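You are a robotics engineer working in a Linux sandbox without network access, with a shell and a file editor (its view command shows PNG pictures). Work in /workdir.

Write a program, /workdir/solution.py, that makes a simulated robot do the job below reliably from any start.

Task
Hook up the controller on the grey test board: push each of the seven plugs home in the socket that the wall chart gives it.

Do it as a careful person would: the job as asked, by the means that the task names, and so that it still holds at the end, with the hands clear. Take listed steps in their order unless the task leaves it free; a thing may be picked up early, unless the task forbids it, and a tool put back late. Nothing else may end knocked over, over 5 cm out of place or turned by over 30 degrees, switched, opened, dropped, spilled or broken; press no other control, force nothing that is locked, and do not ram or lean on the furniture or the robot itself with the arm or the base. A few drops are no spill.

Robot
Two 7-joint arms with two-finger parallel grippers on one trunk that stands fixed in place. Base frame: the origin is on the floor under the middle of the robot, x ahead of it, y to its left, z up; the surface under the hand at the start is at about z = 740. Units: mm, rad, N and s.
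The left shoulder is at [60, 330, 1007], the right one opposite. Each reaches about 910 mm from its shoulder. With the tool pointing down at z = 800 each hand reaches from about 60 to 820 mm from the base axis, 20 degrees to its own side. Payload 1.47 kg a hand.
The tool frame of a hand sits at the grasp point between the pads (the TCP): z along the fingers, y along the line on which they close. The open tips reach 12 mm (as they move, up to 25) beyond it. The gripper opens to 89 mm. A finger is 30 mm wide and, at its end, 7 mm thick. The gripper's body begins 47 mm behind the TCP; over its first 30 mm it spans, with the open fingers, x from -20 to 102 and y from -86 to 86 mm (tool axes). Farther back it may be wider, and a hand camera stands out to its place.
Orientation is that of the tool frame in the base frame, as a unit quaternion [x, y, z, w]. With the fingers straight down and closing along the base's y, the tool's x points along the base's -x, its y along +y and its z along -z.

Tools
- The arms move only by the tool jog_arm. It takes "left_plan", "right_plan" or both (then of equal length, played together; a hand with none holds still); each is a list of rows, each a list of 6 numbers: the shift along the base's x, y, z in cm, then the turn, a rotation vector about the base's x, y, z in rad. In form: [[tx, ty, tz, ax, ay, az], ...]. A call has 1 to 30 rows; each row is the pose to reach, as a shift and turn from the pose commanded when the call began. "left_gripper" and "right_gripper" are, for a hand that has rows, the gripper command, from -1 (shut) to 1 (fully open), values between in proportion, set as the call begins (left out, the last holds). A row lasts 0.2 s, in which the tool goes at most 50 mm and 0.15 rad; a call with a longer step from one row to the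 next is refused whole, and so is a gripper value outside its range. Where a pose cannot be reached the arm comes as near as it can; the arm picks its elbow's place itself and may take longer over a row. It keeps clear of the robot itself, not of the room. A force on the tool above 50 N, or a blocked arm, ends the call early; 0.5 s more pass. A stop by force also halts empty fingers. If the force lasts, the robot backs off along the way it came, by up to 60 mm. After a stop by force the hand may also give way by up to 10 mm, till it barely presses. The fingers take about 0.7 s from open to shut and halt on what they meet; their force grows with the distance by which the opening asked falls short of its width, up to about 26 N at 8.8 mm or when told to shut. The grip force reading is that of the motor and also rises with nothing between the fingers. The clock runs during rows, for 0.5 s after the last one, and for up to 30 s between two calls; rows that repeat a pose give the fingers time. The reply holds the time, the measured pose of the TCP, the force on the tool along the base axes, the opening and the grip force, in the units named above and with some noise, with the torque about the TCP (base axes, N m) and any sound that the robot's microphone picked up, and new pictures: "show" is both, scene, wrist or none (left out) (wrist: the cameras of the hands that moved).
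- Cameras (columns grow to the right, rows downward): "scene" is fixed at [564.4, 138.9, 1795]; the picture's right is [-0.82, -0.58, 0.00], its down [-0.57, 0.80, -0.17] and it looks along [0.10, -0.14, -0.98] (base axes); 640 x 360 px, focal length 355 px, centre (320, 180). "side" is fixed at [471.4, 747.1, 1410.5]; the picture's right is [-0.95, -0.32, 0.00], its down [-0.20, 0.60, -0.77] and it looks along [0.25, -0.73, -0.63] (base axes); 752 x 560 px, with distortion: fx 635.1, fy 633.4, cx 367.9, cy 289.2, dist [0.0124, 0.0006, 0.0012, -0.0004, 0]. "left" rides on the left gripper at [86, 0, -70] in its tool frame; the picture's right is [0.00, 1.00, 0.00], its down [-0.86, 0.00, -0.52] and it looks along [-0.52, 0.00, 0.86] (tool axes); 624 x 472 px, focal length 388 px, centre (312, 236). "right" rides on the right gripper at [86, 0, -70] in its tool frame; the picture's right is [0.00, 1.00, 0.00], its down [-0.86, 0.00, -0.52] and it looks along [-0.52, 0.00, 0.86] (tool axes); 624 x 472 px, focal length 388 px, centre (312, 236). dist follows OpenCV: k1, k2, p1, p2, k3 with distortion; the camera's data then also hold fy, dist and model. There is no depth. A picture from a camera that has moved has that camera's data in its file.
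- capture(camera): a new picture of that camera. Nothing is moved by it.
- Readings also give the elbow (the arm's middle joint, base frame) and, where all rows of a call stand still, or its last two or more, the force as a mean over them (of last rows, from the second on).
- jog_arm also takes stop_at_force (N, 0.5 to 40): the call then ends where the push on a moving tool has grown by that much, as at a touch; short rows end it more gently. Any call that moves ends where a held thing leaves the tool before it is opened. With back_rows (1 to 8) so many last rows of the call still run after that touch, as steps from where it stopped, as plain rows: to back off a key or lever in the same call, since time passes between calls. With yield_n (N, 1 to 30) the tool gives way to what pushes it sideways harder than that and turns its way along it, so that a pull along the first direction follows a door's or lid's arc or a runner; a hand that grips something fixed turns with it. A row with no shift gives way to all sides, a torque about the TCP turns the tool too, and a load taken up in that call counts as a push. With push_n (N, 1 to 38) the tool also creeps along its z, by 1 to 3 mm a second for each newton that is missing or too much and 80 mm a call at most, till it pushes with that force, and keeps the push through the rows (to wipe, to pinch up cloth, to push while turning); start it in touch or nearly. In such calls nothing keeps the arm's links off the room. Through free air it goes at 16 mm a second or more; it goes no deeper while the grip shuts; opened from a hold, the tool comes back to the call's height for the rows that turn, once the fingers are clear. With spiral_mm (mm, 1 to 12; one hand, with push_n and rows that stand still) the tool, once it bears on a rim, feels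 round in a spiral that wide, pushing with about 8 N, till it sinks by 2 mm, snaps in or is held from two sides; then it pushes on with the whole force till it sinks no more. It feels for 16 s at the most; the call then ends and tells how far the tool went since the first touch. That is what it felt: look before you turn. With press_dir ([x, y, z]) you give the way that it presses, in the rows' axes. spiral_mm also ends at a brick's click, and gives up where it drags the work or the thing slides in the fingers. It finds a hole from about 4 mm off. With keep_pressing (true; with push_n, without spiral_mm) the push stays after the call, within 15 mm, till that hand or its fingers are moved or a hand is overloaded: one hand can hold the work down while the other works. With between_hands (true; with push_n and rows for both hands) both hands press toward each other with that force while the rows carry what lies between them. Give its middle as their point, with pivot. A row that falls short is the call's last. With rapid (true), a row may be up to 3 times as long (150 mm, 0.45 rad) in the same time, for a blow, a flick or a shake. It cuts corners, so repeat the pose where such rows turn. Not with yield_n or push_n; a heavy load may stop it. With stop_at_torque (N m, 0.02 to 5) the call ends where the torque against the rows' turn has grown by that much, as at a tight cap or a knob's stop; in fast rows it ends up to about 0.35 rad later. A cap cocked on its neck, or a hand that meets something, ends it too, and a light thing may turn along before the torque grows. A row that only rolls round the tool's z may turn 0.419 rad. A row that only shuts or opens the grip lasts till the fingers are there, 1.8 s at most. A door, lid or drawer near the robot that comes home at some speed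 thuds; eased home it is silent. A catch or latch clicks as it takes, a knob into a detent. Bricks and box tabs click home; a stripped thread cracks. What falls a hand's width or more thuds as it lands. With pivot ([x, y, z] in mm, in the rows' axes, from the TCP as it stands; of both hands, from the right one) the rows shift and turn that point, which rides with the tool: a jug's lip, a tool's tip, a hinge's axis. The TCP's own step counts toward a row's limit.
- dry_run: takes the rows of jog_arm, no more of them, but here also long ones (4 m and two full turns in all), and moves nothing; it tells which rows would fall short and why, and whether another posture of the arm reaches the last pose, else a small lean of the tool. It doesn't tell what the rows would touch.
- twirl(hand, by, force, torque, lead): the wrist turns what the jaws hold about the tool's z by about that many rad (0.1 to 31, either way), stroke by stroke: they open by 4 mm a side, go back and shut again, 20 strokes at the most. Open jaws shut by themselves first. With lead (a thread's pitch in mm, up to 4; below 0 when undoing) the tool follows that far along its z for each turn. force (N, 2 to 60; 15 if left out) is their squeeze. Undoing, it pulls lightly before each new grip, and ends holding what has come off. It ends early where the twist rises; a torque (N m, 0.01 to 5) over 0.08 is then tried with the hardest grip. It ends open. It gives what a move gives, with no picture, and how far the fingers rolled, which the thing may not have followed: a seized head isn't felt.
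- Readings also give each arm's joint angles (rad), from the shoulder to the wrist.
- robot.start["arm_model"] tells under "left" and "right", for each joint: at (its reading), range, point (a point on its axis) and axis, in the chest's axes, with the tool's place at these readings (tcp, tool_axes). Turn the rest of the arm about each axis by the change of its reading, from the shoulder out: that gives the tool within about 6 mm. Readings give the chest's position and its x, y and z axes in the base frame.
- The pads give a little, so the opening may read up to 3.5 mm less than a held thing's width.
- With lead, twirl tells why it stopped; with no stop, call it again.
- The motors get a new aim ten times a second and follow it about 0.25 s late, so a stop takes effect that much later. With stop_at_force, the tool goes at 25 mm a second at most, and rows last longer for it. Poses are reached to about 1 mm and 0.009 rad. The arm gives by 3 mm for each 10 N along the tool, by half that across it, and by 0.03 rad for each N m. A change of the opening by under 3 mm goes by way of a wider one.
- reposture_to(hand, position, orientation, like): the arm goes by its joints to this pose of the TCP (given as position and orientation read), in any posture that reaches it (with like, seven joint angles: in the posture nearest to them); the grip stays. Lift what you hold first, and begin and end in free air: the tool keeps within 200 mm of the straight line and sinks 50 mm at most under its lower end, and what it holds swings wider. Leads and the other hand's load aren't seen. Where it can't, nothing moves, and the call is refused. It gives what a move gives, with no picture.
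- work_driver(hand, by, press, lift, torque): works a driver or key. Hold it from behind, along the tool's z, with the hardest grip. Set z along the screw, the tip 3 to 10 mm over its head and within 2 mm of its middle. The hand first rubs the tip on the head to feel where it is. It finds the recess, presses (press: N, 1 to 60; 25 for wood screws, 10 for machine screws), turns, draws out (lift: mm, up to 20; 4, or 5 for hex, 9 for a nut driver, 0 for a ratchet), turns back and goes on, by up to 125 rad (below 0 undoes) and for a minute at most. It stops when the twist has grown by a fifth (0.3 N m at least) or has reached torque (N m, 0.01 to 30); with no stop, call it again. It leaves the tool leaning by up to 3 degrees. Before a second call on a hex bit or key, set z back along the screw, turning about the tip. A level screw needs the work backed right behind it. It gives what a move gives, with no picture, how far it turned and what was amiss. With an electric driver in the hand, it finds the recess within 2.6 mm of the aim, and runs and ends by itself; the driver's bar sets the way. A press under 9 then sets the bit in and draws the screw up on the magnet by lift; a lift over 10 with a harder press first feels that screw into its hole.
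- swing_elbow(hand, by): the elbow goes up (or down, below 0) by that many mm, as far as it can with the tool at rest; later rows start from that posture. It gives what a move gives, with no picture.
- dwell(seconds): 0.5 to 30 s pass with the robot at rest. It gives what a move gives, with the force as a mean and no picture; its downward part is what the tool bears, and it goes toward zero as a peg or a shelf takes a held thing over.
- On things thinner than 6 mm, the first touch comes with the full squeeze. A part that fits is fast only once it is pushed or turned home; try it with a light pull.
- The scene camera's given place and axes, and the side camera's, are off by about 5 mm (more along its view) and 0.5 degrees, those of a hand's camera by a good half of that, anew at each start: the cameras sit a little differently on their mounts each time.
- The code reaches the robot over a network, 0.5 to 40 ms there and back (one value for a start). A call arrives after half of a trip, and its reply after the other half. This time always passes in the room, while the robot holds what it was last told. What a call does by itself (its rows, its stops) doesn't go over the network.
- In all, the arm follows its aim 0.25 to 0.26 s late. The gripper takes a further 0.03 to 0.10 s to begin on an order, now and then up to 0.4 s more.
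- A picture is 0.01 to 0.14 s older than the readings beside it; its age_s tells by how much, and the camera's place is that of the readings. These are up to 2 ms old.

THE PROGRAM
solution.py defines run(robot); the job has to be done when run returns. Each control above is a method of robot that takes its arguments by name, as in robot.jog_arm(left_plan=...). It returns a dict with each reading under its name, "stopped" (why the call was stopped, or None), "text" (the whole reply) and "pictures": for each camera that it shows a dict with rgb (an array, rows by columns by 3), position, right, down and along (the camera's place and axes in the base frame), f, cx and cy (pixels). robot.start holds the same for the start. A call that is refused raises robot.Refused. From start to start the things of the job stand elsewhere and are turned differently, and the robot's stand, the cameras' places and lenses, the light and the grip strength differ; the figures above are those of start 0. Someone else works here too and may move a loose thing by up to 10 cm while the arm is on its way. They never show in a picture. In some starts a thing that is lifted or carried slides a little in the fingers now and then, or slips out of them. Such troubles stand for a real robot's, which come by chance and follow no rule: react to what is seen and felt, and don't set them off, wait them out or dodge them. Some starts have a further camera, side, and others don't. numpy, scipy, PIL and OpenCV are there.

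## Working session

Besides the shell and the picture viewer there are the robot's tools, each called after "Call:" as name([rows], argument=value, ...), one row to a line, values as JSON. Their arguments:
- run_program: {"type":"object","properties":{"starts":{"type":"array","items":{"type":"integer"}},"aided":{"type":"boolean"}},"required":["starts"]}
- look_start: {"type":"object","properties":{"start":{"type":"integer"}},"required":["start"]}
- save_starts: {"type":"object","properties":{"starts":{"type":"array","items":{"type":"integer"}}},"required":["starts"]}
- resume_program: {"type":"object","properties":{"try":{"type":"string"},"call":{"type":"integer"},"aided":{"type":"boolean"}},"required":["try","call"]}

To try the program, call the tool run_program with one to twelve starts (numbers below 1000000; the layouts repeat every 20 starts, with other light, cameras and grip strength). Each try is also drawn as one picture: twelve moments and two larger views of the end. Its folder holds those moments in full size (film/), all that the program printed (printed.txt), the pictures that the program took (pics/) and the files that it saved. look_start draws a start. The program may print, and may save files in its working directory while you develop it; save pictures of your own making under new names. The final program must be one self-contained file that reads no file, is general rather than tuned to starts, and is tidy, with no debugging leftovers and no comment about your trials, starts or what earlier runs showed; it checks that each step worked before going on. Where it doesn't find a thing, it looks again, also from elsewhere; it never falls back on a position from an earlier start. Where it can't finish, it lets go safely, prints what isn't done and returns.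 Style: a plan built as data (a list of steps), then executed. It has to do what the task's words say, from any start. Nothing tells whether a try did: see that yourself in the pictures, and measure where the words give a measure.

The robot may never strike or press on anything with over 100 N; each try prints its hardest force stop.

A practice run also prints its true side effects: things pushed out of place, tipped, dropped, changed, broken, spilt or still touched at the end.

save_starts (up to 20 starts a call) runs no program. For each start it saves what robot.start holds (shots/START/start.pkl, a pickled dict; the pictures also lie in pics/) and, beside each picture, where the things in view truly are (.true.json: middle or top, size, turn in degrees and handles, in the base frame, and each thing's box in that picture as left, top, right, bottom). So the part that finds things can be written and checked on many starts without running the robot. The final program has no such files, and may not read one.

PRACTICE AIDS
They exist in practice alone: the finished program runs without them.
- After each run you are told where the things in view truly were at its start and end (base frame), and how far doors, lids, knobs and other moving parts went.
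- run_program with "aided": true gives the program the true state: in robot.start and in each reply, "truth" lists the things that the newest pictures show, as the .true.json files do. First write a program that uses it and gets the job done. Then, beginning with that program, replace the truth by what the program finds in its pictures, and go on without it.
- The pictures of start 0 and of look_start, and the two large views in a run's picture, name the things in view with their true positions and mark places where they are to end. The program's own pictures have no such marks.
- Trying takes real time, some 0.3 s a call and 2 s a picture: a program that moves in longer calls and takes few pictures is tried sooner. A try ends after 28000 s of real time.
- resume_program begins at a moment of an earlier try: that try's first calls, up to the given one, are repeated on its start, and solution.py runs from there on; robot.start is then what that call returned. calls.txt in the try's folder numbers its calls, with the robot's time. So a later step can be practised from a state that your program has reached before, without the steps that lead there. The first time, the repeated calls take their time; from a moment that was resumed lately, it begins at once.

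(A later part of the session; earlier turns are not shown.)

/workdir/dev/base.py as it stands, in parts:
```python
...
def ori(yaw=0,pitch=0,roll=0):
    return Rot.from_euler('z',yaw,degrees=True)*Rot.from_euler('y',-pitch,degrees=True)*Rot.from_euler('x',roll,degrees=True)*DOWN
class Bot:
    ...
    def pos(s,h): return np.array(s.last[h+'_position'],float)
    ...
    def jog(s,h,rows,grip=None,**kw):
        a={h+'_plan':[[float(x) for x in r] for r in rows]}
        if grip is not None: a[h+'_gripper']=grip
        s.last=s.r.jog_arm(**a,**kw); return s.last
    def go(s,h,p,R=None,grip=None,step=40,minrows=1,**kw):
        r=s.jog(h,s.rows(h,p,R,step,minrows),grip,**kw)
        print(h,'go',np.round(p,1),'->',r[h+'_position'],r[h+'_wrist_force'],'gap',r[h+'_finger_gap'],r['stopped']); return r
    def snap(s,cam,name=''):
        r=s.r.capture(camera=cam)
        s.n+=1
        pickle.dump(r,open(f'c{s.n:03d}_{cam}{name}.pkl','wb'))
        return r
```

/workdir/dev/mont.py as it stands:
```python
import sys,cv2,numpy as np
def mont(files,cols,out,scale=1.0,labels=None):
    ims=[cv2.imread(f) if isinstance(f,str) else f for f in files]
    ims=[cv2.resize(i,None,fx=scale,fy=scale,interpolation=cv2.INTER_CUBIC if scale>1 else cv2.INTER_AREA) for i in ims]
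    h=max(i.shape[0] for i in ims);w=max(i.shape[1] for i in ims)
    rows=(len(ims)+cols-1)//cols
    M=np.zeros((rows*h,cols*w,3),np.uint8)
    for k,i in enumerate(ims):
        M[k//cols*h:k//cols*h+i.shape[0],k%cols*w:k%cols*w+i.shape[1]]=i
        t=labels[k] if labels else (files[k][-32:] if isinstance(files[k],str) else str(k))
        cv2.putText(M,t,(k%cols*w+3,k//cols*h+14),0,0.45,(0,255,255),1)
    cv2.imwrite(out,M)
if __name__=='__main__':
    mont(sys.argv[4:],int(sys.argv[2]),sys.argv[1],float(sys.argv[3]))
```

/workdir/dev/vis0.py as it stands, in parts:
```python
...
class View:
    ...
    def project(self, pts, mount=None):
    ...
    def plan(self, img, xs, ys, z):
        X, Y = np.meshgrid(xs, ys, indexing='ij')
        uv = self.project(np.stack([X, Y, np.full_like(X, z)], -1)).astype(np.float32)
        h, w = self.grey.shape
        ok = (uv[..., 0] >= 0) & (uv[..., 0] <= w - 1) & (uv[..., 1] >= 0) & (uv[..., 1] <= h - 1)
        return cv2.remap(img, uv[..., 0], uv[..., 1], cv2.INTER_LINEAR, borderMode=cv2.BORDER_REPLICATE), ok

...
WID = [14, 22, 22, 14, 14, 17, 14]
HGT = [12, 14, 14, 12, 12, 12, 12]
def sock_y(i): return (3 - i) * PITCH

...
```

```bash
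cd /workdir; cat > dev/vis1.py <<'E'
def seg(a, b, inside, gap=1.5, trim=1.5):
    a, b = np.array(a, float), np.array(b, float)
    L = np.linalg.norm(b - a); t = (b - a) / L
    s = np.linspace(trim, L - trim, max(2, int((L - 2*trim) / gap) + 1))
    p = a + s[:, None] * t
    return np.concatenate([p, np.tile(t, (len(s), 1)), np.tile(inside, (len(s), 1))], 1)

def rail_edges(G):
    rows = []; tag = []
    for i in range(7):
        y, w, h = sock_y(i), WID[i], HGT[i]
        a = (w + 6) / 2 + G[0]; mw = (w - 4) / 2 + G[1]; mh = (h - 5) / 2 + G[2]
        lo, hi, D = -10 + G[3], 10.5 + G[4] + (G[6] if h > 12 else 0), 26 + G[5]
        E = [((0, y-mw, -mh), (0, y+mw, -mh), (0, 0, -1)), ((0, y-mw, mh), (0, y+mw, mh), (0, 0, 1)),
             ((0, y-mw, -mh), (0, y-mw, mh), (0, -1, 0)), ((0, y+mw, -mh), (0, y+mw, mh), (0, 1, 0)),
             ((0, y-a, lo), (0, y+a, lo), (0, 0, 1)), ((D, y-a, hi), (D, y+a, hi), (-1, 0, 0)),
             ((0, y-a, lo), (0, y-a, hi), (0, 1, 0)), ((0, y+a, lo), (0, y+a, hi), (0, -1, 0)),
             ((0, y-a, hi), (D, y-a, hi), (0, 1, 0)), ((0, y+a, hi), (D, y+a, hi), (0, -1, 0))]
        for k, (p, q, ins) in enumerate(E):
            L = round(np.linalg.norm(np.subtract(q, p)) ) 
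            n = [5,5,3,3,7,7,7,7,7,7][k]
            p,q=np.array(p,float),np.array(q,float); t=(q-p)/np.linalg.norm(q-p)
            P = p+1.5*t + np.linspace(0,1,n)[:,None]*(q-p-3*t)
            rows.append(np.concatenate([P,np.tile(t,(n,1)),np.tile(ins,(n,1))],1)); tag += [(i,k)]*n
    return np.concatenate(rows), np.array(tag)

def to_world(E, pos, R):
    return E[:, :3] @ R.T + pos, E[:, 3:6] @ R.T, E[:, 6:9] @ R.T

def find_edges(view, P, T, I, reach, mount=None):
    uv = view.project(P, mount)
    t = view.project(P + 0.5*T, mount) - uv
    t /= np.linalg.norm(t, axis=1, keepdims=True) + 1e-9
    n = np.stack([-t[:, 1], t[:, 0]], 1)
    side = ((view.project(P + 0.5*I, mount) - uv) * n).sum(1)
    n *= np.where(side < 0, -1, 1)[:, None]
    s = np.arange(-reach - 1, reach + 1.01, 0.5)
    prof = 0
    for k in (-1.0, 0, 1.0):
        q = uv[:, None] + k*t[:, None] + s[None, :, None]*n[:, None]
        prof = prof + map_coordinates(view.soft, [q[..., 1], q[..., 0]], order=1, mode='nearest') / 3
    g = prof[:, 2:] - prof[:, :-2]; s = s[1:-1]
    j = (g * np.exp(-0.5*(s/reach)**2))[:, 1:-1].argmax(1) + 1
    r = np.arange(len(j))
    a, b, c = g[r, j-1], g[r, j], g[r, j+1]
    peak = (b >= a) & (b >= c)
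    off = s[j] + 0.25*(a - c)/np.minimum(a - 2*b + c, -1e-6)*peak
    h, w = view.grey.shape
    seen = (uv[:, 0] > 3) & (uv[:, 0] < w-4) & (uv[:, 1] > 3) & (uv[:, 1] < h-4)
    good = seen & peak & (b > 0.04*prof[r, j+1] + 1.5)
    return uv + off[:, None]*n, n, good, seen
E
cat > dev/t2.py <<'E'
import sys,pickle,time; sys.path.insert(0,'dev')
exec(open('dev/vis0.py').read());exec(open('dev/vis1.py').read())
from scipy.optimize import least_squares
np.set_printoptions(precision=2,suppress=True,linewidth=200)
def fingermask(uv):
    u=np.abs(uv[:,0]-311.5); v=uv[:,1]
    return (v>298)&(u>128)&(u<190+(v-298)*0.9)
for st,Y in ((0,43),(3,143),(6,-57)):
  data=pickle.load(open(f'runs/003_start{st}/views.pkl','rb'))
  for hand in ('left','right'):
    V=[View(r['pictures'][h]) for h,r in data if h==hand][:8]
    x=np.r_[700,Y,761.5,0,np.zeros(6),np.zeros(7),0.]
    for it,reach in enumerate([12,10,8,6,4,3,3,2.5,2.5]):
        obs=[]
        E,tag=rail_edges(x[10:17]); P,T,I=to_world(E,x[:3],Rot.from_rotvec([0,0,x[3]]).as_matrix())
        for v in V:
            q,n,good,seen=find_edges(v,P,T,I,reach,x[4:10]); good&=~fingermask(q); obs.append((q,n,good))
        def res(z,split=False):
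            E,_=rail_edges(z[10:17]); P,_,_=to_world(E,z[:3],Rot.from_rotvec([0,0,z[3]]).as_matrix())
            o=[((v.project(P[g],z[4:10])-q[g])*n[g]).sum(1)+z[17] for v,(q,n,g) in zip(V,obs)]
            if split: return o
            return np.concatenate(o+[z[4:7]/3,z[7:10]/0.005,z[10:17]*(30 if it<5 else 0.1)])
        x=least_squares(res,x,loss='soft_l1' if it<4 else 'cauchy',f_scale=reach/5,x_scale='jac',max_nfev=8).x
    o=res(x,True)
    print(st,hand,'rail',x[:3],np.degrees(x[3]).round(2),'mount',x[4:7],np.degrees(x[7:10]),'G',x[10:17],'bias',x[17].round(2),'mad',np.array([np.median(np.abs(a)) for a in o]))
    for v,(q,n,g),a in zip(V,obs,o):
        J=np.c_[n[g]]; w=np.abs(a)<1.5
        print(np.linalg.lstsq(J[w],a[w],rcond=None)[0],end='')
    print()
    if st==0:
        k=7; im=cv2.resize(V[k].rgb[:,:,::-1],None,fx=3,fy=3,interpolation=cv2.INTER_CUBIC)
        for p in V[k].project(P,x[4:10]): cv2.circle(im,tuple(np.int32((p+.5)*3)),1,(0,0,255),-1)
        cv2.imwrite(f'dev/o_{hand}.png',im[750:1300,300:1600])
E
python3 dev/t2.py; python3 dev/mont.py dev/m1.png 1 1 dev/o_left.png dev/o_right.png
```

```text
0 left rail [698.2   40.22 763.5 ] 0.03 mount [-2.25 -0.63 -1.74] [-0.45 -0.29  0.02] G [-0.15  0.16  0.71  0.01  0.67 -0.28  0.05] bias 0.01 mad [0.09 0.42 0.16 0.35 0.34 0.09 0.16 0.18]
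[0.01 0.05][ 0.37 -0.38][-0.01  0.13][0.05 0.34][-0.25 -0.3 ][ 0.12 -0.01][-0.13  0.06][0.14 0.06]
0 right rail [698.1   39.7  764.76] -0.19 mount [0.54 0.94 0.79] [-0.17 -0.21  0.02] G [-0.09  0.28  0.56 -0.17  0.72 -0.15  0.04] bias -0.08 mad [0.11 0.32 0.29 0.18 0.25 0.12 0.16 0.17]
[ 0.   -0.06][0.13 0.39][ 0.11 -0.23][ 0.06 -0.18][ 0.13 -0.02][-0.12  0.09][-0.22  0.11][-0.28 -0.1 ]
3 left rail [697.61 140.5  764.25] -0.21 mount [ 1.96  0.29 -3.35] [-0.07 -0.39  0.26] G [-0.13  0.21  0.65 -0.09  0.63 -0.3   0.08] bias -0.09 mad [0.13 0.29 0.18 0.29 0.27 0.11 0.14 0.2 ]
[-0.02 -0.01][ 0.04 -0.26][0.17 0.16][0.3  0.23][-0.39 -0.02][ 0.09 -0.1 ][-0.01  0.08][-0.22 -0.09]
3 right rail [697.78 140.19 765.11] -0.22 mount [-1.29  1.76 -2.04] [ 0.32 -0.11  0.16] G [-0.15  0.42  0.68 -0.1   0.73 -0.35  0.03] bias -0.18 mad [0.15 0.16 0.2  0.27 0.18 0.14 0.29 0.2 ]
[-0.11 -0.09][-0.05  0.14][0.26 0.01][0.1  0.35][-0.14 -0.08][ 0.05 -0.03][-0.07 -0.29][-0.15  0.26]
6 left rail [698.13 -59.32 763.22] 0.07 mount [ 2.98  0.09 -1.44] [ 0.16  0.25 -0.27] G [-0.18  0.18  0.82  0.15  0.78 -0.4   0.03] bias -0.09 mad [0.13 1.   0.17 0.25 0.45 0.29 0.26 0.37]
[ 0.09 -0.07][ 0.67 -1.23][-0.04  0.13][-0.08  0.27][-0.16 -0.73][0.2  0.28][-0.21  0.2 ][ 0.01 -0.42]
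6 right rail [698.63 -59.3  764.14] 0.23 mount [-0.51  1.74 -0.54] [-0.32 -0.04 -0.27] G [-0.09  0.22  0.58 -0.07  0.67 -0.19 -0.13] bias -0.0 mad [0.11 0.85 0.17 0.17 0.12 0.11 0.15 0.52]
[-0.04  0.01][-0.78  0.68][0.05 0.08][0.04 0.05][ 0.09 -0.09][ 0.13 -0.08][-0.03 -0.13][ 0.12 -0.66]
```

View /workdir/dev/m1.png

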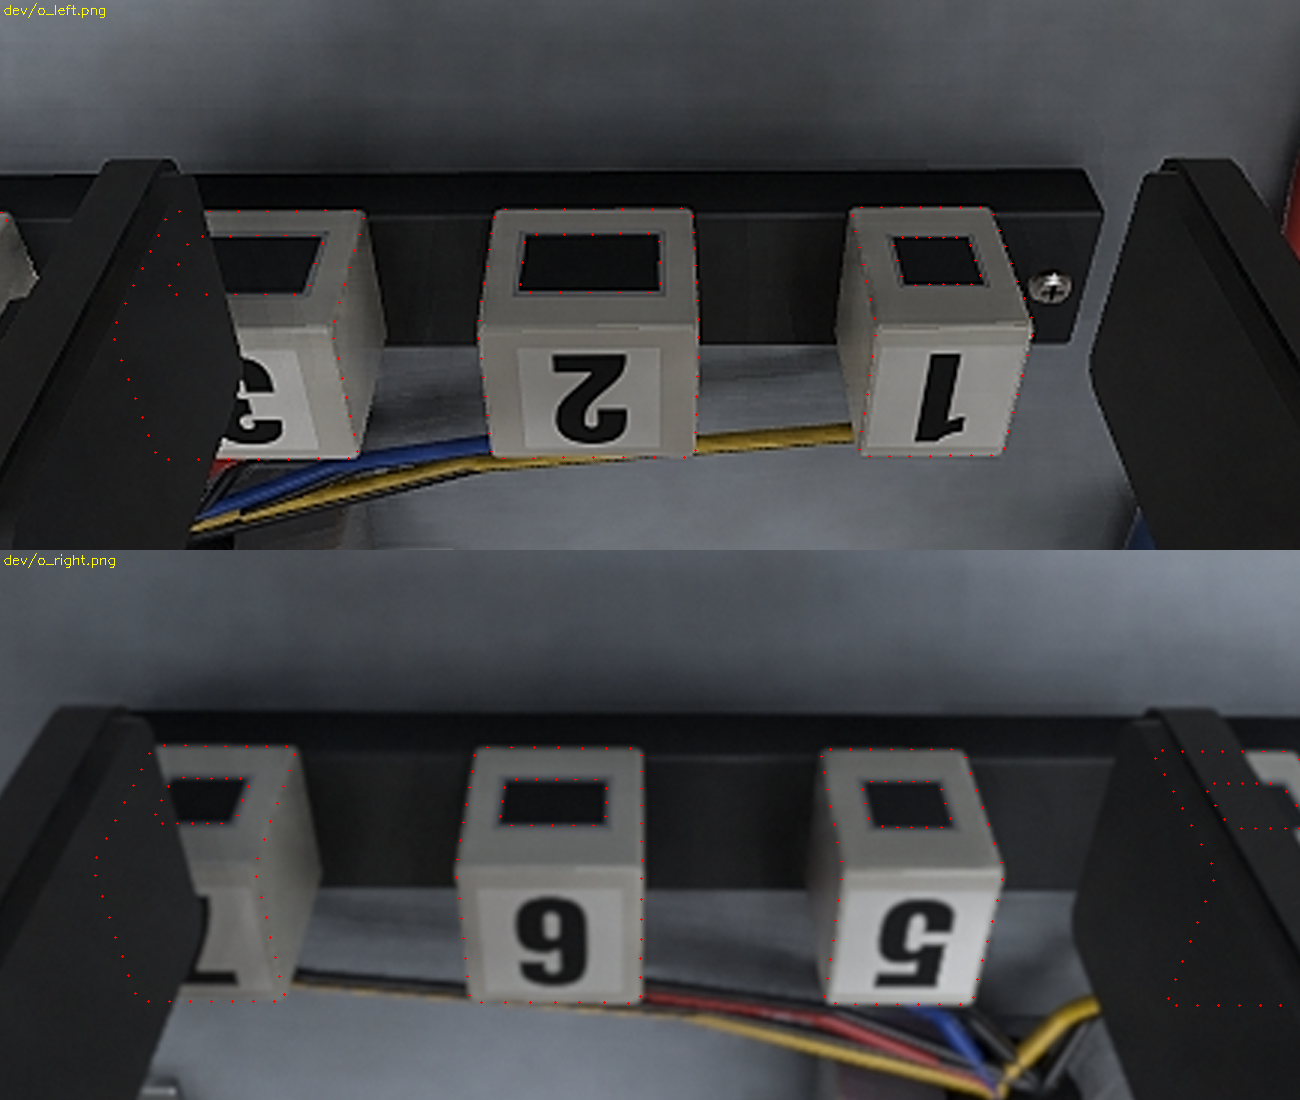

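```bash
cd /workdir; cat dev/base.py > solution.py; cat >> solution.py <<'E'
def rep(r,h,t=''):
    extra={k:v for k,v in r.items() if not k.startswith(('left_','right_','chest')) and k not in ('text','pictures','truth','time_s','stopped') and 'joints allow' not in k}
    print(t,r[h+'_position'],r[h+'_orientation'],'F',r[h+'_wrist_force'],'T',r[h+'_ft_torque'],'gap',r[h+'_finger_gap'],r[h+'_grip_force'],r['stopped'],extra)
def fine(b,h,p,R,tol=0.45):
    for k in range(8):
        e=np.array(p)-b.pos(h)
        if np.abs(e[1:]).max()<tol: break
        rows=b.rows(h,b.pos(h)+0.7*e,R if k==0 else None); b.jog(h,rows)
    print('fine',k,e.round(2))
def run(robot):
    b=Bot(robot); h='left'
    T={t['name']:t for t in robot.start['truth']}
    b.go('right',[420,-330,1020],ori())
    b.go(h,[655,70,820],ori())
    for gap in (14,22,30,38):
        b.go(h,[655,70,775],ori(),grip=gap/44.4-1,minrows=4)
        r=b.jog(h,b.rows(h,[655,70,755],None,step=1),stop_at_force=3); rep(r,h,'touch')
    b.go(h,[655,70,800],ori())
    for name,i,w,off in (('yellow',2,22,(0,0)),('red',1,22,(0,0)),('green',0,14,(0,0))):
        t=T[name+' lead plug']; yaw=t['yaw']+90; d=np.array([np.cos(np.radians(yaw)),np.sin(np.radians(yaw)),0])
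        c=np.array(t['centre']); g=c-9*d; g[2]=771
        b.go(h,g+[0,0,40],ori(yaw),grip=(w+14)/44.4-1); b.snap(h)
        b.go(h,g,ori(yaw),step=10); fine(b,h,g,ori(yaw))
        r=b.jog(h,[[0]*6]*4,-1,show='wrist'); rep(r,h,'grip')
        dz=b.pos(h)[2]-c[2]
        b.go(h,g+[0,0,25],ori(yaw),step=10)
        m=np.array([698,40+(3-i)*46+off[0],764+off[1]+dz])
        b.go(h,m+[-28-20,0,10],ori(),step=20)
        b.go(h,m+[-28-15,0,0],ori(),step=20); b.snap(h); b.snap('side')
        b.go(h,m+[-28-3,0,0],ori(),step=5); fine(b,h,m+[-31,0,0],ori()); b.snap(h)
        for k in range(14):
            r=b.jog(h,[[0.06,0,0,0,0,0],[0.12,0,0,0,0,0],[0.12,0,0,0,0,0],[0.12,0,0,0,0,0]]); rep(r,h,'push')
            if r[h+'_wrist_force'][0]<-22: break
        b.snap(h)
        for k in range(4):
            r=b.jog(h,[[-0.12,0,0,0,0,0]]*3); rep(r,h,'pull')
            if r[h+'_wrist_force'][0]>4: break
        b.jog(h,[[0]*6]*3,(w+10)/44.4-1)
        b.go(h,b.pos(h)+[0,0,40],step=15); b.snap(h)
    b.go(h,[600,100,950],ori(),grip=1); b.snap(h)
E
```

```text
(no output)
```

Call:
run_program(starts=[0], aided=true)

```text
start 0: the program ran to its end; ended at 140 s after 126 calls; force stops 0; side effects: none; picture: runs/004_start0/film.png
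truly, at the start (base frame, mm): red lead middle [625.0, 239.0, 749.0]; red lead plug middle [601.0, 217.0, 751.0], turned -88.0 degrees; yellow lead middle [562.0, 212.0, 751.0]; yellow lead plug middle [625.0, 130.0, 751.0], turned -101.0 degrees; green lead middle [486.0, 192.0, 749.0]; green lead plug middle [546.0, 85.0, 750.0], turned -97.0 degrees; purple lead middle [497.0, -91.0, 750.0]; purple lead plug middle [558.0, 43.0, 750.0], turned -88.0 degrees; blue lead middle [566.0, -103.0, 749.0]; blue lead plug middle [630.0, 13.0, 750.0], turned -90.0 degrees; orange lead middle [587.0, -155.0, 752.0]; orange lead plug middle [631.0, -86.0, 750.0], turned -90.0 degrees; black lead middle [662.0, -166.0, 751.0]; black lead plug middle [652.0, -148.0, 750.0], turned -91.0 degrees; lithium cell middle [533.0, -377.0, 775.0], turned -90.0 degrees; lithium cell middle [599.0, -377.0, 775.0], turned -90.0 degrees
truly, at the end (base frame, mm): red lead middle [654.0, 172.0, 753.0]; red lead plug middle [669.0, 136.0, 753.0], turned -49.0 degrees; yellow lead middle [598.0, 168.0, 756.0]; yellow lead plug middle [689.0, 86.0, 765.0], turned -91.0 degrees; green lead middle [553.0, 213.0, 756.0]; green lead plug middle [689.0, 178.0, 765.0], turned -90.0 degrees; purple lead middle [497.0, -91.0, 750.0]; purple lead plug middle [558.0, 43.0, 750.0], turned -88.0 degrees; blue lead middle [566.0, -103.0, 749.0]; blue lead plug middle [630.0, 13.0, 750.0], turned -90.0 degrees; orange lead middle [587.0, -155.0, 752.0]; orange lead plug middle [631.0, -86.0, 750.0], turned -90.0 degrees; black lead middle [662.0, -166.0, 751.0]; black lead plug middle [652.0, -148.0, 750.0], turned -91.0 degrees; lithium cell middle [533.0, -377.0, 775.0], turned -90.0 degrees; lithium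 cell middle [533.0, -441.0, 775.0], turned -90.0 degrees
.7, -0.6] gap 13.9 None
left go [655.  178.  784.6] -> [654.9, 178.3, 784.4] [0.5, 0.9, 0.4] gap 13.9 None
left go [667.  178.  784.6] -> [667.1, 178.3, 784.5] [0.0, 0.2, 0.5] gap 13.9 None
fine 0 [-0.1 -0.3  0.1]
push [666.8, 178.3, 784.3] [0.002, 1.0, 0.001, 0.002] F [0.5, 0.4, -0.4] T [0.0, -0.02, 0.01] gap 13.9 25.4 None {}
push [668.3, 178.1, 784.2] [0.002, 1.0, 0.001, 0.002] F [0.5, 0.6, -0.6] T [-0.01, 0.0, -0.03] gap 13.9 25.8 None {}
push [669.6, 178.0, 784.0] [0.002, 1.0, 0.001, 0.002] F [0.0, 0.3, -0.6] T [0.0, 0.01, -0.03] gap 13.9 25.8 None {}
push [670.3, 178.4, 784.9] [0.002, 1.0, 0.001, 0.003] F [-0.4, -0.2, 2.4] T [-0.02, -0.06, 0.01] gap 13.9 26.2 None {}
push [671.7, 178.2, 785.0] [0.002, 1.0, 0.001, 0.002] F [-2.1, -0.4, 2.9] T [0.01, -0.03, 0.0] gap 13.9 25.9 None {}
push [671.9, 178.3, 785.1] [0.003, 1.0, 0.001, 0.001] F [-2.7, -0.2, 0.7] T [-0.03, 0.0, -0.03] gap 13.9 25.8 None {}
push [673.6, 178.5, 785.1] [0.002, 1.0, 0.001, 0.001] F [-4.0, -0.9, 2.7] T [-0.02, 0.01, -0.02] gap 13.9 25.9 None {}
push [674.5, 178.6, 785.2] [0.002, 1.0, 0.001, 0.001] F [-5.1, -0.3, 3.9] T [0.01, 0.02, 0.01] gap 13.9 26.0 None {}
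push [675.0, 178.3, 785.0] [0.002, 1.0, 0.001, 0.0] F [-7.0, -0.7, 5.0] T [-0.04, 0.0, 0.0] gap 13.9 25.5 None {}
push [675.5, 178.4, 785.1] [0.003, 1.0, 0.001, -0.001] F [-8.1, -1.0, 5.1] T [0.0, 0.05, -0.02] gap 13.9 25.8 None {}
push [675.8, 178.4, 785.2] [0.003, 1.0, 0.001, -0.001] F [-8.7, 0.0, 5.0] T [-0.02, 0.06, 0.0] gap 13.9 26.1 None {}
push [678.7, 178.5, 785.3] [0.002, 1.0, 0.001, 0.0] F [-7.8, -0.8, 4.7] T [-0.02, 0.05, 0.01] gap 13.9 26.2 None {'heard': 'snap'}
push [680.0, 178.4, 785.4] [0.002, 1.0, 0.001, -0.001] F [-8.2, 0.1, 4.5] T [-0.01, 0.06, 0.01] gap 13.9 25.8 None {}
push [680.1, 178.3, 785.5] [0.002, 1.0, 0.001, -0.004] F [-12.6, 0.0, 6.9] T [0.01, 0.13, 0.05] gap 13.9 25.8 None {}
pull [680.1, 178.3, 785.4] [0.002, 1.0, 0.001, -0.002] F [-9.7, -1.1, 5.7] T [0.0, 0.06, 0.02] gap 13.9 26.0 None {}
pull [680.0, 178.3, 785.3] [0.002, 1.0, 0.001, 0.001] F [-4.4, -1.2, 3.4] T [-0.03, 0.05, 0.0] gap 13.9 25.9 None {}
pull [679.9, 178.3, 785.3] [0.002, 1.0, 0.001, 0.002] F [-1.8, -0.6, 2.2] T [-0.06, 0.04, 0.03] gap 13.9 25.5 None {}
pull [679.9, 178.3, 785.2] [0.002, 1.0, 0.0, 0.003] F [2.7, -2.3, 0.8] T [-0.05, -0.05, 0.0] gap 13.9 25.8 None {}
left go [678.5 178.5 824.1] -> [677.0, 179.4, 824.0] [-0.5, 1.0, -0.9] gap 24.0 None
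left go [600 100 950] -> [600.9, 100.8, 950.1] [-1.2, 0.6, -0.4] gap 89.0 None
```

```bash
cd /workdir; cat runs/004_start0/printed.txt | cut -c1-220; ls runs/004_start0/pics/*.png
```

```text
right go [ 420 -330 1020] -> [418.5, -329.6, 1020.3] [-0.4, -0.1, -0.4] gap 88.7 None
left go [655  70 820] -> [655.0, 70.0, 820.5] [-0.2, 1.0, 0.0] gap 88.8 None
left go [655  70 775] -> [654.6, 70.2, 773.9] [0.7, 0.1, -0.2] gap 13.7 None
touch [654.4, 69.5, 769.3] [0.0, 1.0, 0.0, -0.001] F [-0.1, -0.3, 0.7] T [-0.04, -0.01, -0.01] gap 13.7 0.2 stopped in row 9 (left hand): the force on the tool changed by as much as was asked; the commanded pose now lies
left go [655  70 775] -> [656.0, 70.0, 775.4] [0.5, 0.0, -0.3] gap 21.7 None
touch [655.7, 70.0, 769.1] [0.0, 1.0, 0.0, -0.001] F [-0.6, 0.1, -0.1] T [0.01, 0.03, -0.05] gap 21.7 0.1 stopped in row 8 (left hand): the force on the tool changed by as much as was asked; the commanded pose now lies o
left go [655  70 775] -> [655.7, 70.0, 776.3] [-0.3, -0.8, -0.4] gap 29.5 None
touch [654.3, 69.6, 768.9] [0.0, 1.0, 0.0, -0.001] F [-0.7, -0.3, 0.5] T [0.01, -0.01, 0.0] gap 29.5 0.2 stopped in row 10 (left hand): the force on the tool changed by as much as was asked; the commanded pose now lies o
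left go [655  70 775] -> [655.4, 70.5, 775.3] [0.3, 0.6, -0.2] gap 37.6 None
touch [654.9, 70.0, 768.5] [0.0, 1.0, 0.002, 0.004] F [0.8, 0.2, 0.7] T [-0.01, 0.0, 0.01] gap 37.6 0.0 stopped in row 10 (left hand): the force on the tool changed by as much as was asked; the commanded pose now lies on
left go [655  70 800] -> [653.8, 69.7, 798.7] [-1.0, 0.0, -0.2] gap 37.6 None
left go [616.2 131.7 811. ] -> [616.0, 132.9, 811.6] [0.0, 0.3, 0.1] gap 35.5 None
left go [616.2 131.7 771. ] -> [619.1, 132.2, 771.5] [0.1, 0.1, 0.1] gap 35.5 None
fine 1 [-0.03  0.12  0.4 ]
grip [616.4, 131.5, 770.7] [0.095, 0.995, 0.003, -0.002] F [0.0, -0.1, 0.3] T [-0.03, 0.0, -0.02] gap 22.0 26.1 None {}
left go [616.2 131.7 796. ] -> [615.6, 131.2, 795.8] [0.6, -0.6, 0.1] gap 22.0 None
left go [650.   86.  793.7] -> [648.4, 86.2, 793.7] [0.8, 0.4, -0.4] gap 22.0 None
left go [655.   86.  783.7] -> [655.1, 86.1, 784.4] [0.9, 1.0, -0.6] gap 22.0 None
left go [667.   86.  783.7] -> [668.3, 85.1, 783.5] [-0.2, 0.1, 0.3] gap 22.0 None
fine 1 [-0.8 -0.4 -0.2]
push [668.8, 85.9, 783.5] [0.004, 1.0, -0.002, -0.003] F [-0.2, -0.3, 0.1] T [0.0, -0.03, -0.03] gap 22.0 25.6 None {}
push [670.1, 85.9, 783.6] [0.004, 1.0, -0.002, -0.003] F [-0.6, -0.5, -0.1] T [-0.01, 0.01, -0.03] gap 22.0 25.9 None {}
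push [670.9, 86.0, 784.1] [0.004, 1.0, -0.002, -0.002] F [-0.3, -0.1, 1.4] T [-0.02, 0.0, -0.02] gap 22.0 25.6 None {}
push [671.7, 86.4, 784.3] [0.004, 1.0, -0.002, -0.004] F [-2.1, -0.6, 1.1] T [0.0, 0.03, -0.02] gap 22.0 26.0 None {}
push [672.0, 86.3, 784.3] [0.004, 1.0, -0.002, -0.004] F [-3.7, -0.2, 1.8] T [0.02, 0.05, 0.0] gap 22.0 25.8 None {}
push [672.6, 86.6, 784.4] [0.004, 1.0, -0.002, -0.004] F [-4.4, -0.8, 2.1] T [0.01, 0.05, -0.02] gap 22.0 26.1 None {}
push [673.9, 86.2, 784.3] [0.004, 1.0, -0.001, -0.004] F [-6.7, 2.3, 2.9] T [0.04, 0.06, -0.01] gap 22.0 26.1 None {}
push [674.4, 86.2, 784.3] [0.004, 1.0, -0.001, -0.004] F [-8.7, 0.9, 4.4] T [0.08, 0.04, -0.02] gap 22.0 26.0 None {}
push [674.6, 86.3, 784.2] [0.003, 1.0, -0.001, -0.006] F [-9.8, 1.1, 4.8] T [0.04, 0.09, 0.02] gap 22.0 25.6 None {}
push [675.5, 86.3, 784.4] [0.003, 1.0, -0.001, -0.008] F [-12.7, 1.9, 5.4] T [0.02, 0.11, 0.04] gap 22.0 26.2 None {}
push [675.9, 86.3, 784.5] [0.003, 1.0, -0.001, -0.009] F [-14.2, 2.0, 6.4] T [0.04, 0.13, 0.02] gap 22.0 25.6 None {}
push [676.2, 86.1, 784.5] [0.003, 1.0, 0.0, -0.01] F [-15.8, 2.9, 6.4] T [0.08, 0.17, 0.05] gap 22.0 26.3 None {}
push [679.1, 86.3, 784.5] [0.003, 1.0, -0.001, -0.007] F [-11.8, 2.5, 5.7] T [0.04, 0.12, 0.05] gap 22.0 25.6 None {'heard': 'snap'}
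push [679.8, 86.2, 784.6] [0.003, 1.0, -0.001, -0.008] F [-13.2, 3.1, 5.6] T [0.06, 0.18, 0.06] gap 22.0 26.0 None {}
pull [679.9, 86.2, 784.5] [0.004, 1.0, -0.001, -0.006] F [-10.6, 2.2, 4.2] T [0.03, 0.09, 0.01] gap 22.0 25.7 None {}
pull [679.8, 86.3, 784.4] [0.004, 1.0, -0.002, -0.005] F [-6.5, 0.3, 3.3] T [0.0, 0.08, 0.02] gap 22.0 26.3 None {}
pull [679.8, 86.2, 784.4] [0.004, 1.0, -0.002, -0.004] F [-4.8, 0.7, 3.6] T [0.0, 0.07, -0.01] gap 22.0 25.8 None {}
pull [679.7, 86.3, 784.3] [0.004, 1.0, -0.002, -0.003] F [-0.5, 0.1, 1.9] T [-0.03, 0.01, -0.02] gap 22.0 26.0 None {}
left go [679.7  86.4 823.2] -> [679.3, 86.6, 824.5] [0.6, -0.5, -0.1] gap 32.0 None
left go [592.  216.7 811. ] -> [591.7, 217.2, 812.5] [-0.3, 1.0, -0.8] gap 36.3 None
left go [592.  216.7 771. ] -> [593.9, 215.9, 775.6] [-3.5, 1.1, 9.6] gap 36.3 None
fine 7 [-1.69 -1.41 -1.9 ]
grip [594.2, 221.5, 774.1] [-0.023, 1.0, 0.007, 0.016] F [0.3, 9.8, 31.4] T [0.85, -0.09, 0.08] gap 22.5 25.5 None {}
left go [592.  216.7 796. ] -> [586.5, 213.3, 778.1] [7.3, 4.6, 3.9] gap 22.1 None
left go [650.  132.  797.1] -> [642.7, 127.9, 792.2] [-0.5, 1.1, -0.7] gap 22.1 None
left go [655.  132.  787.1] -> [656.2, 130.7, 787.3] [0.9, -0.5, -1.3] gap 22.1 None
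left go [667.  132.  787.1] -> [666.8, 132.0, 787.8] [-1.4, 0.1, 0.9] gap 22.1 None
fine 6 [ 0.3  0.1 -0.4]
push [666.8, 131.5, 787.4] [0.0, 1.0, 0.002, -0.001] F [-7.5, 0.9, 6.8] T [0.03, -0.04, 0.05] gap 22.1 25.4 None {}
push [666.7, 131.4, 782.1] [0.001, 1.0, 0.003, -0.005] F [-4.3, 0.7, -0.7] T [-0.02, 0.06, 0.02] gap 22.1 25.5 None {}
push [667.0, 131.4, 782.3] [0.001, 1.0, 0.003, -0.008] F [-7.4, -0.4, 0.1] T [0.02, 0.18, 0.02] gap 22.1 26.1 None {}
push [667.1, 131.2, 782.1] [0.001, 1.0, 0.003, -0.01] F [-10.2, 0.7, -0.1] T [-0.02, 0.21, 0.04] gap 22.1 26.7 None {}
push [667.1, 131.0, 781.7] [0.002, 1.0, 0.003, -0.011] F [-12.6, 0.8, 1.6] T [0.03, 0.2, 0.03] gap 22.1 26.1 None {}
push [667.1, 130.9, 781.4] [0.003, 1.0, 0.003, -0.011] F [-13.9, 1.0, 1.6] T [0.0, 0.27, 0.01] gap 22.1 25.9 None {}
push [667.1, 130.7, 780.9] [0.003, 1.0, 0.003, -0.012] F [-16.6, 0.4, 1.7] T [0.03, 0.28, 0.0] gap 22.1 25.8 None {}
push [667.1, 130.6, 779.9] [0.003, 1.0, 0.003, -0.014] F [-19.2, 2.2, 2.4] T [0.05, 0.37, 0.05] gap 22.1 25.8 None {}
push [667.4, 129.9, 779.4] [0.003, 1.0, 0.003, -0.015] F [-19.4, 0.7, 2.1] T [0.02, 0.37, 0.02] gap 22.1 25.7 None {}
push [667.6, 129.7, 778.9] [0.003, 1.0, 0.003, -0.017] F [-21.9, 0.7, 1.8] T [0.03, 0.42, 0.08] gap 22.1 25.9 None {}
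push [667.6, 129.9, 778.3] [0.004, 1.0, 0.003, -0.018] F [-23.4, 1.4, 2.6] T [0.0, 0.45, 0.04] gap 22.1 26.0 None {}
pull [667.4, 129.6, 777.7] [0.004, 1.0, 0.003, -0.017] F [-21.6, 0.1, 1.3] T [0.01, 0.43, 0.03] gap 22.1 26.0 None {}
pull [667.3, 129.5, 777.5] [0.003, 1.0, 0.003, -0.017] F [-18.3, 1.3, 0.1] T [-0.01, 0.42, 0.06] gap 22.1 25.9 None {}
pull [667.2, 129.5, 777.6] [0.004, 1.0, 0.003, -0.015] F [-15.4, -0.7, -0.9] T [-0.02, 0.43, 0.01] gap 22.1 25.1 None {}
pull [667.1, 129.8, 777.9] [0.003, 1.0, 0.002, -0.013] F [-13.0, -1.4, -1.9] T [-0.03, 0.34, -0.03] gap 22.1 26.2 None {}
left go [667.4 129.5 817.4] -> [675.7, 131.5, 824.7] [0.0, 0.2, 0.3] gap 32.0 None
left go [537.1  86.1 811. ] -> [537.4, 86.8, 811.2] [0.0, 0.2, 0.0] gap 27.8 None
left go [537.1  86.1 771. ] -> [536.5, 85.1, 770.9] [0.3, 0.3, -0.4] gap 27.8 None
fine 1 [0.07 0.2  0.4 ]
grip [537.0, 85.9, 770.6] [0.062, 0.998, -0.002, 0.0] F [0.0, -0.5, 0.0] T [0.0, 0.0, 0.01] gap 13.9 26.1 None {}
left go [537.1  86.1 796. ] -> [536.9, 86.6, 796.4] [-1.3, 0.6, 0.4] gap 13.9 None
left go [650.  178.  794.6] -> [651.2, 177.0, 794.6] [0.3, -0.7, -0.6] gap 13.9 None
left go [655.  178.  784.6] -> [654.9, 178.3, 784.4] [0.5, 0.9, 0.4] gap 13.9 None
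left go [667.  178.  784.6] -> [667.1, 178.3, 784.5] [0.0, 0.2, 0.5] gap 13.9 None
fine 0 [-0.1 -0.3  0.1]
push [666.8, 178.3, 784.3] [0.002, 1.0, 0.001, 0.002] F [0.5, 0.4, -0.4] T [0.0, -0.02, 0.01] gap 13.9 25.4 None {}
push [668.3, 178.1, 784.2] [0.002, 1.0, 0.001, 0.002] F [0.5, 0.6, -0.6] T [-0.01, 0.0, -0.03] gap 13.9 25.8 None {}
push [669.6, 178.0, 784.0] [0.002, 1.0, 0.001, 0.002] F [0.0, 0.3, -0.6] T [0.0, 0.01, -0.03] gap 13.9 25.8 None {}
push [670.3, 178.4, 784.9] [0.002, 1.0, 0.001, 0.003] F [-0.4, -0.2, 2.4] T [-0.02, -0.06, 0.01] gap 13.9 26.2 None {}
push [671.7, 178.2, 785.0] [0.002, 1.0, 0.001, 0.002] F [-2.1, -0.4, 2.9] T [0.01, -0.03, 0.0] gap 13.9 25.9 None {}
push [671.9, 178.3, 785.1] [0.003, 1.0, 0.001, 0.001] F [-2.7, -0.2, 0.7] T [-0.03, 0.0, -0.03] gap 13.9 25.8 None {}
push [673.6, 178.5, 785.1] [0.002, 1.0, 0.001, 0.001] F [-4.0, -0.9, 2.7] T [-0.02, 0.01, -0.02] gap 13.9 25.9 None {}
push [674.5, 178.6, 785.2] [0.002, 1.0, 0.001, 0.001] F [-5.1, -0.3, 3.9] T [0.01, 0.02, 0.01] gap 13.9 26.0 None {}
push [675.0, 178.3, 785.0] [0.002, 1.0, 0.001, 0.0] F [-7.0, -0.7, 5.0] T [-0.04, 0.0, 0.0] gap 13.9 25.5 None {}
push [675.5, 178.4, 785.1] [0.003, 1.0, 0.001, -0.001] F [-8.1, -1.0, 5.1] T [0.0, 0.05, -0.02] gap 13.9 25.8 None {}
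push [675.8, 178.4, 785.2] [0.003, 1.0, 0.001, -0.001] F [-8.7, 0.0, 5.0] T [-0.02, 0.06, 0.0] gap 13.9 26.1 None {}
push [678.7, 178.5, 785.3] [0.002, 1.0, 0.001, 0.0] F [-7.8, -0.8, 4.7] T [-0.02, 0.05, 0.01] gap 13.9 26.2 None {'heard': 'snap'}
push [680.0, 178.4, 785.4] [0.002, 1.0, 0.001, -0.001] F [-8.2, 0.1, 4.5] T [-0.01, 0.06, 0.01] gap 13.9 25.8 None {}
push [680.1, 178.3, 785.5] [0.002, 1.0, 0.001, -0.004] F [-12.6, 0.0, 6.9] T [0.01, 0.13, 0.05] gap 13.9 25.8 None {}
pull [680.1, 178.3, 785.4] [0.002, 1.0, 0.001, -0.002] F [-9.7, -1.1, 5.7] T [0.0, 0.06, 0.02] gap 13.9 26.0 None {}
pull [680.0, 178.3, 785.3] [0.002, 1.0, 0.001, 0.001] F [-4.4, -1.2, 3.4] T [-0.03, 0.05, 0.0] gap 13.9 25.9 None {}
pull [679.9, 178.3, 785.3] [0.002, 1.0, 0.001, 0.002] F [-1.8, -0.6, 2.2] T [-0.06, 0.04, 0.03] gap 13.9 25.5 None {}
pull [679.9, 178.3, 785.2] [0.002, 1.0, 0.0, 0.003] F [2.7, -2.3, 0.8] T [-0.05, -0.05, 0.0] gap 13.9 25.8 None {}
left go [678.5 178.5 824.1] -> [677.0, 179.4, 824.0] [-0.5, 1.0, -0.9] gap 24.0 None
left go [600 100 950] -> [600.9, 100.8, 950.1] [-1.2, 0.6, -0.4] gap 89.0 None
runs/004_start0/pics/000_left.png
runs/004_start0/pics/000_right.png
runs/004_start0/pics/000_scene.png
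runs/004_start0/pics/000_side.png
runs/004_start0/pics/017_left.png
runs/004_start0/pics/020_left.png
runs/004_start0/pics/025_left.png
runs/004_start0/pics/026_side.png
runs/004_start0/pics/029_left.png
runs/004_start0/pics/048_left.png
runs/004_start0/pics/056_left.png
runs/004_start0/pics/058_left.png
runs/004_start0/pics/070_left.png
runs/004_start0/pics/075_left.png
runs/004_start0/pics/076_side.png
runs/004_start0/pics/085_left.png
runs/004_start0/pics/100_left.png
runs/004_start0/pics/108_left.png
runs/004_start0/pics/110_left.png
runs/004_start0/pics/113_left.png
runs/004_start0/pics/118_left.png
runs/004_start0/pics/119_side.png
runs/004_start0/pics/121_left.png
runs/004_start0/pics/139_left.png
runs/004_start0/pics/147_left.png
runs/004_start0/pics/149_left.png
```

```bash
cd /workdir/runs/004_start0/pics; python3 /workdir/dev/mont.py /workdir/dev/m1.png 3 1 020_left.png 025_left.png 029_left.png 056_left.png 058_left.png 070_left.png 075_left.png 118_left.png 149_left.png; grep -h "stopped in row" ../printed.txt | head -1
```

```text
touch [654.4, 69.5, 769.3] [0.0, 1.0, 0.0, -0.001] F [-0.1, -0.3, 0.7] T [-0.04, -0.01, -0.01] gap 13.7 0.2 stopped in row 9 (left hand): the force on the tool changed by as much as was asked; the commanded pose now lies on the row's line, as far along as the tool got {'stopped in row 9 (left hand)': "the force on the tool changed by as much as was asked; the commanded pose now lies on the row's line, as far along as the tool got"}
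```

View /workdir/dev/m1.png

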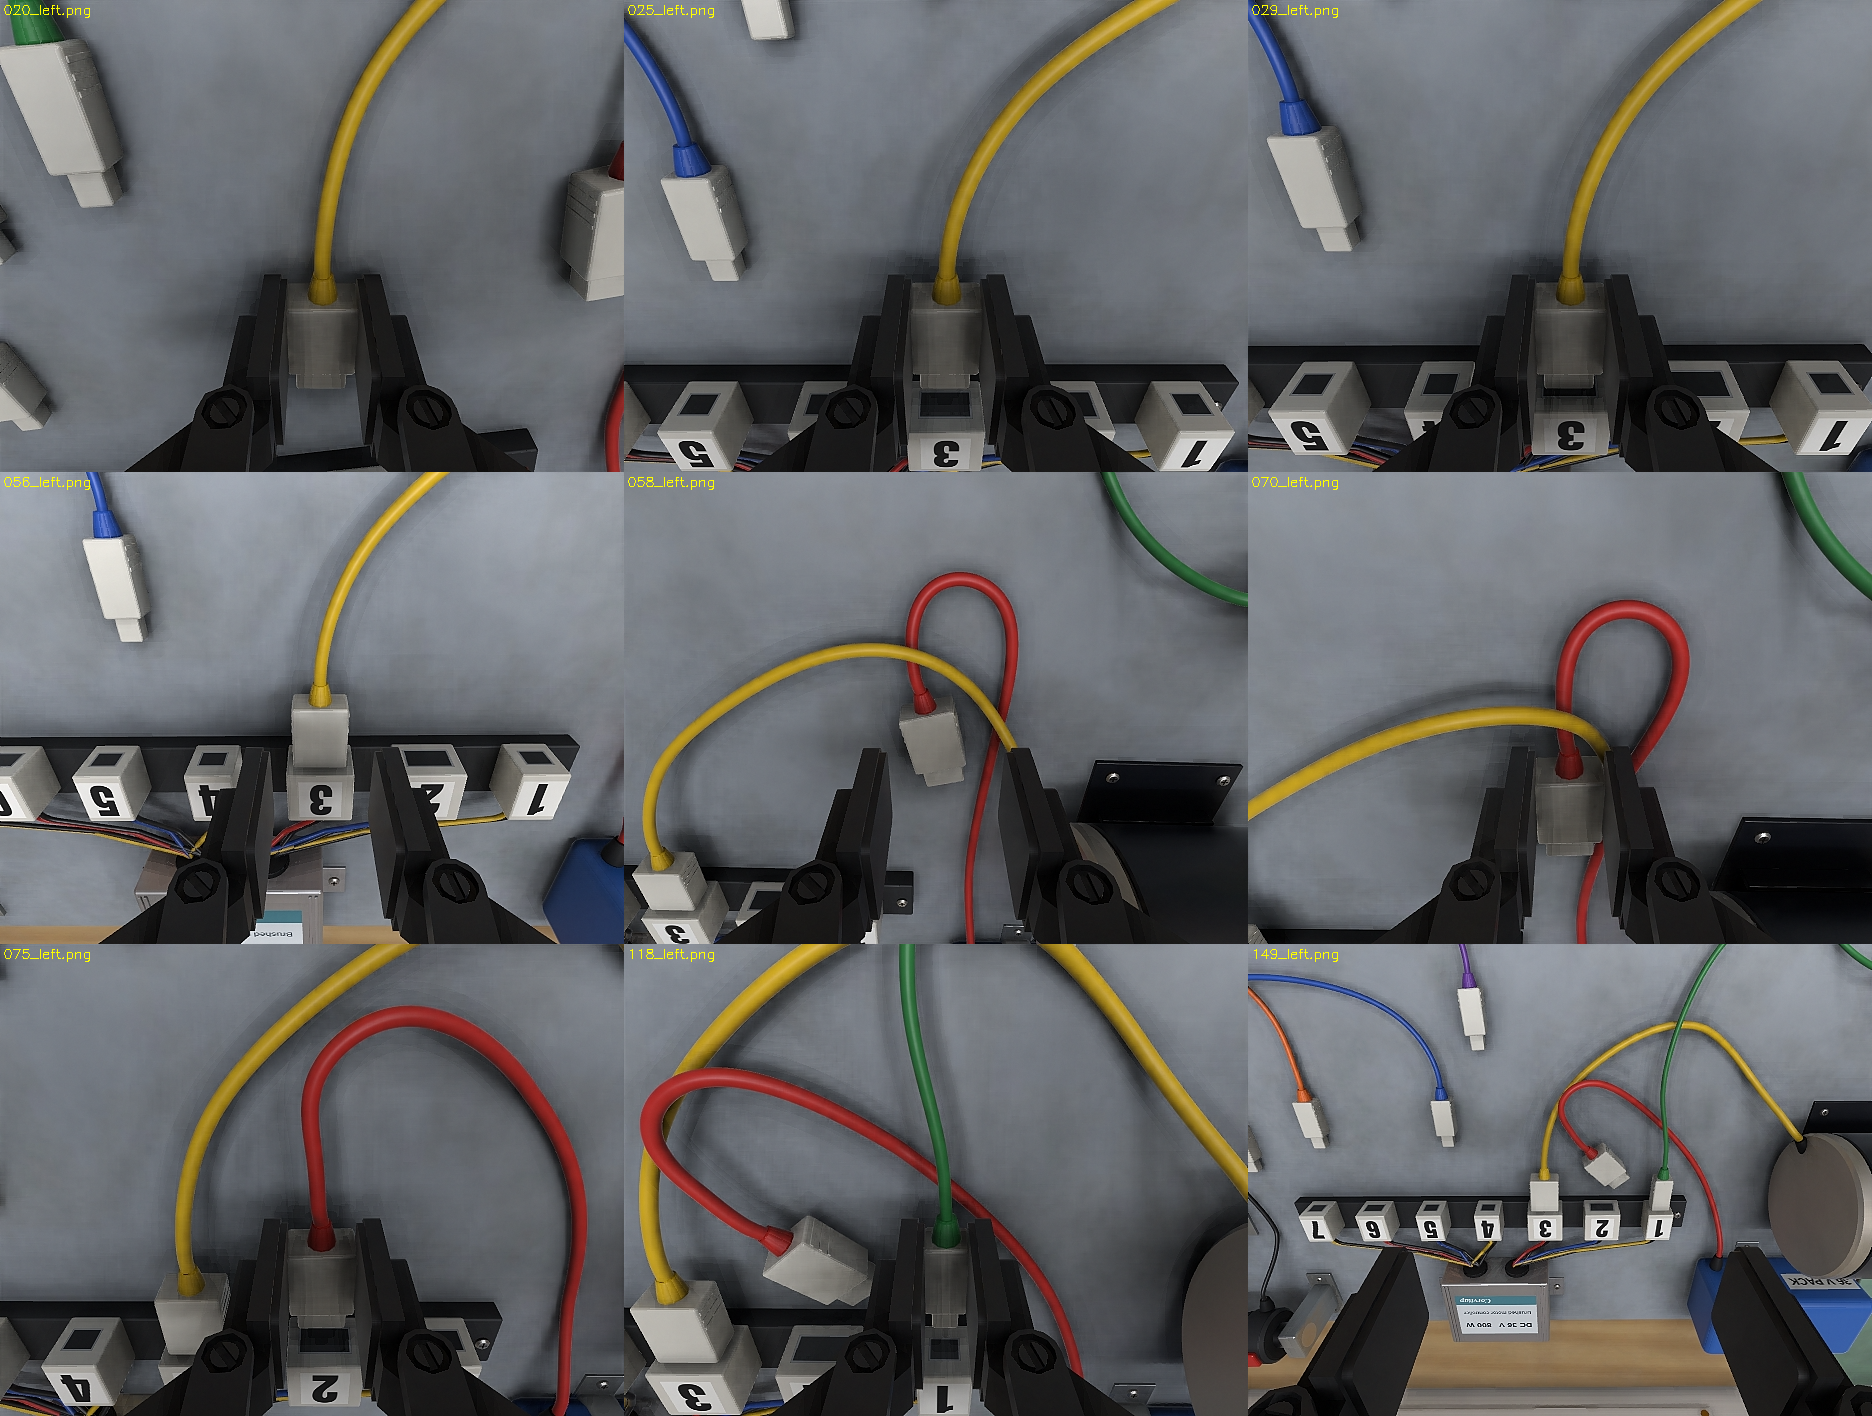

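```bash
cd /workdir; cat > dev/t3.py <<'E'
import sys,pickle,time,json; sys.path.insert(0,'dev')
exec(open('dev/vis0.py').read())
from mont import mont
ims=[]
for s in range(20):
    st=pickle.load(open(f'shots/{s}/start.pkl','rb'))
    th={t['name']:t for c in ('scene','side') for t in json.load(open(f'shots/{s}/pics/000_{c}.true.json'))['things']}
    Y=th['red lead']['corners'][1][1]-200 if 0 else None
    cs=np.array(th['red lead']['corners']); Y=cs[cs[:,0].argmax(),1]-200
    xs,ys=np.arange(780,450,-1.4),np.arange(Y+330,Y-330,-1.4)
    a,oa=View(st['pictures']['side']).plan(st['pictures']['side']['rgb'],xs,ys,748)
    ims.append(a[:,:,::-1].copy())
    print(s,Y,end='; ')
mont(ims,4,'dev/m1.png')
E
python3 dev/t3.py
```

```text
0 40.0; 1 40.0; 2 40.0; 3 140.0; 4 40.0; 5 40.0; 6 -60.0; 7 40.0; 8 40.0; 9 40.0; 10 -10.0; 11 40.0; 12 90.0; 13 40.0; 14 40.0; 15 90.0; 16 90.0; 17 90.0; 18 40.0; 19 -10.0; 
```

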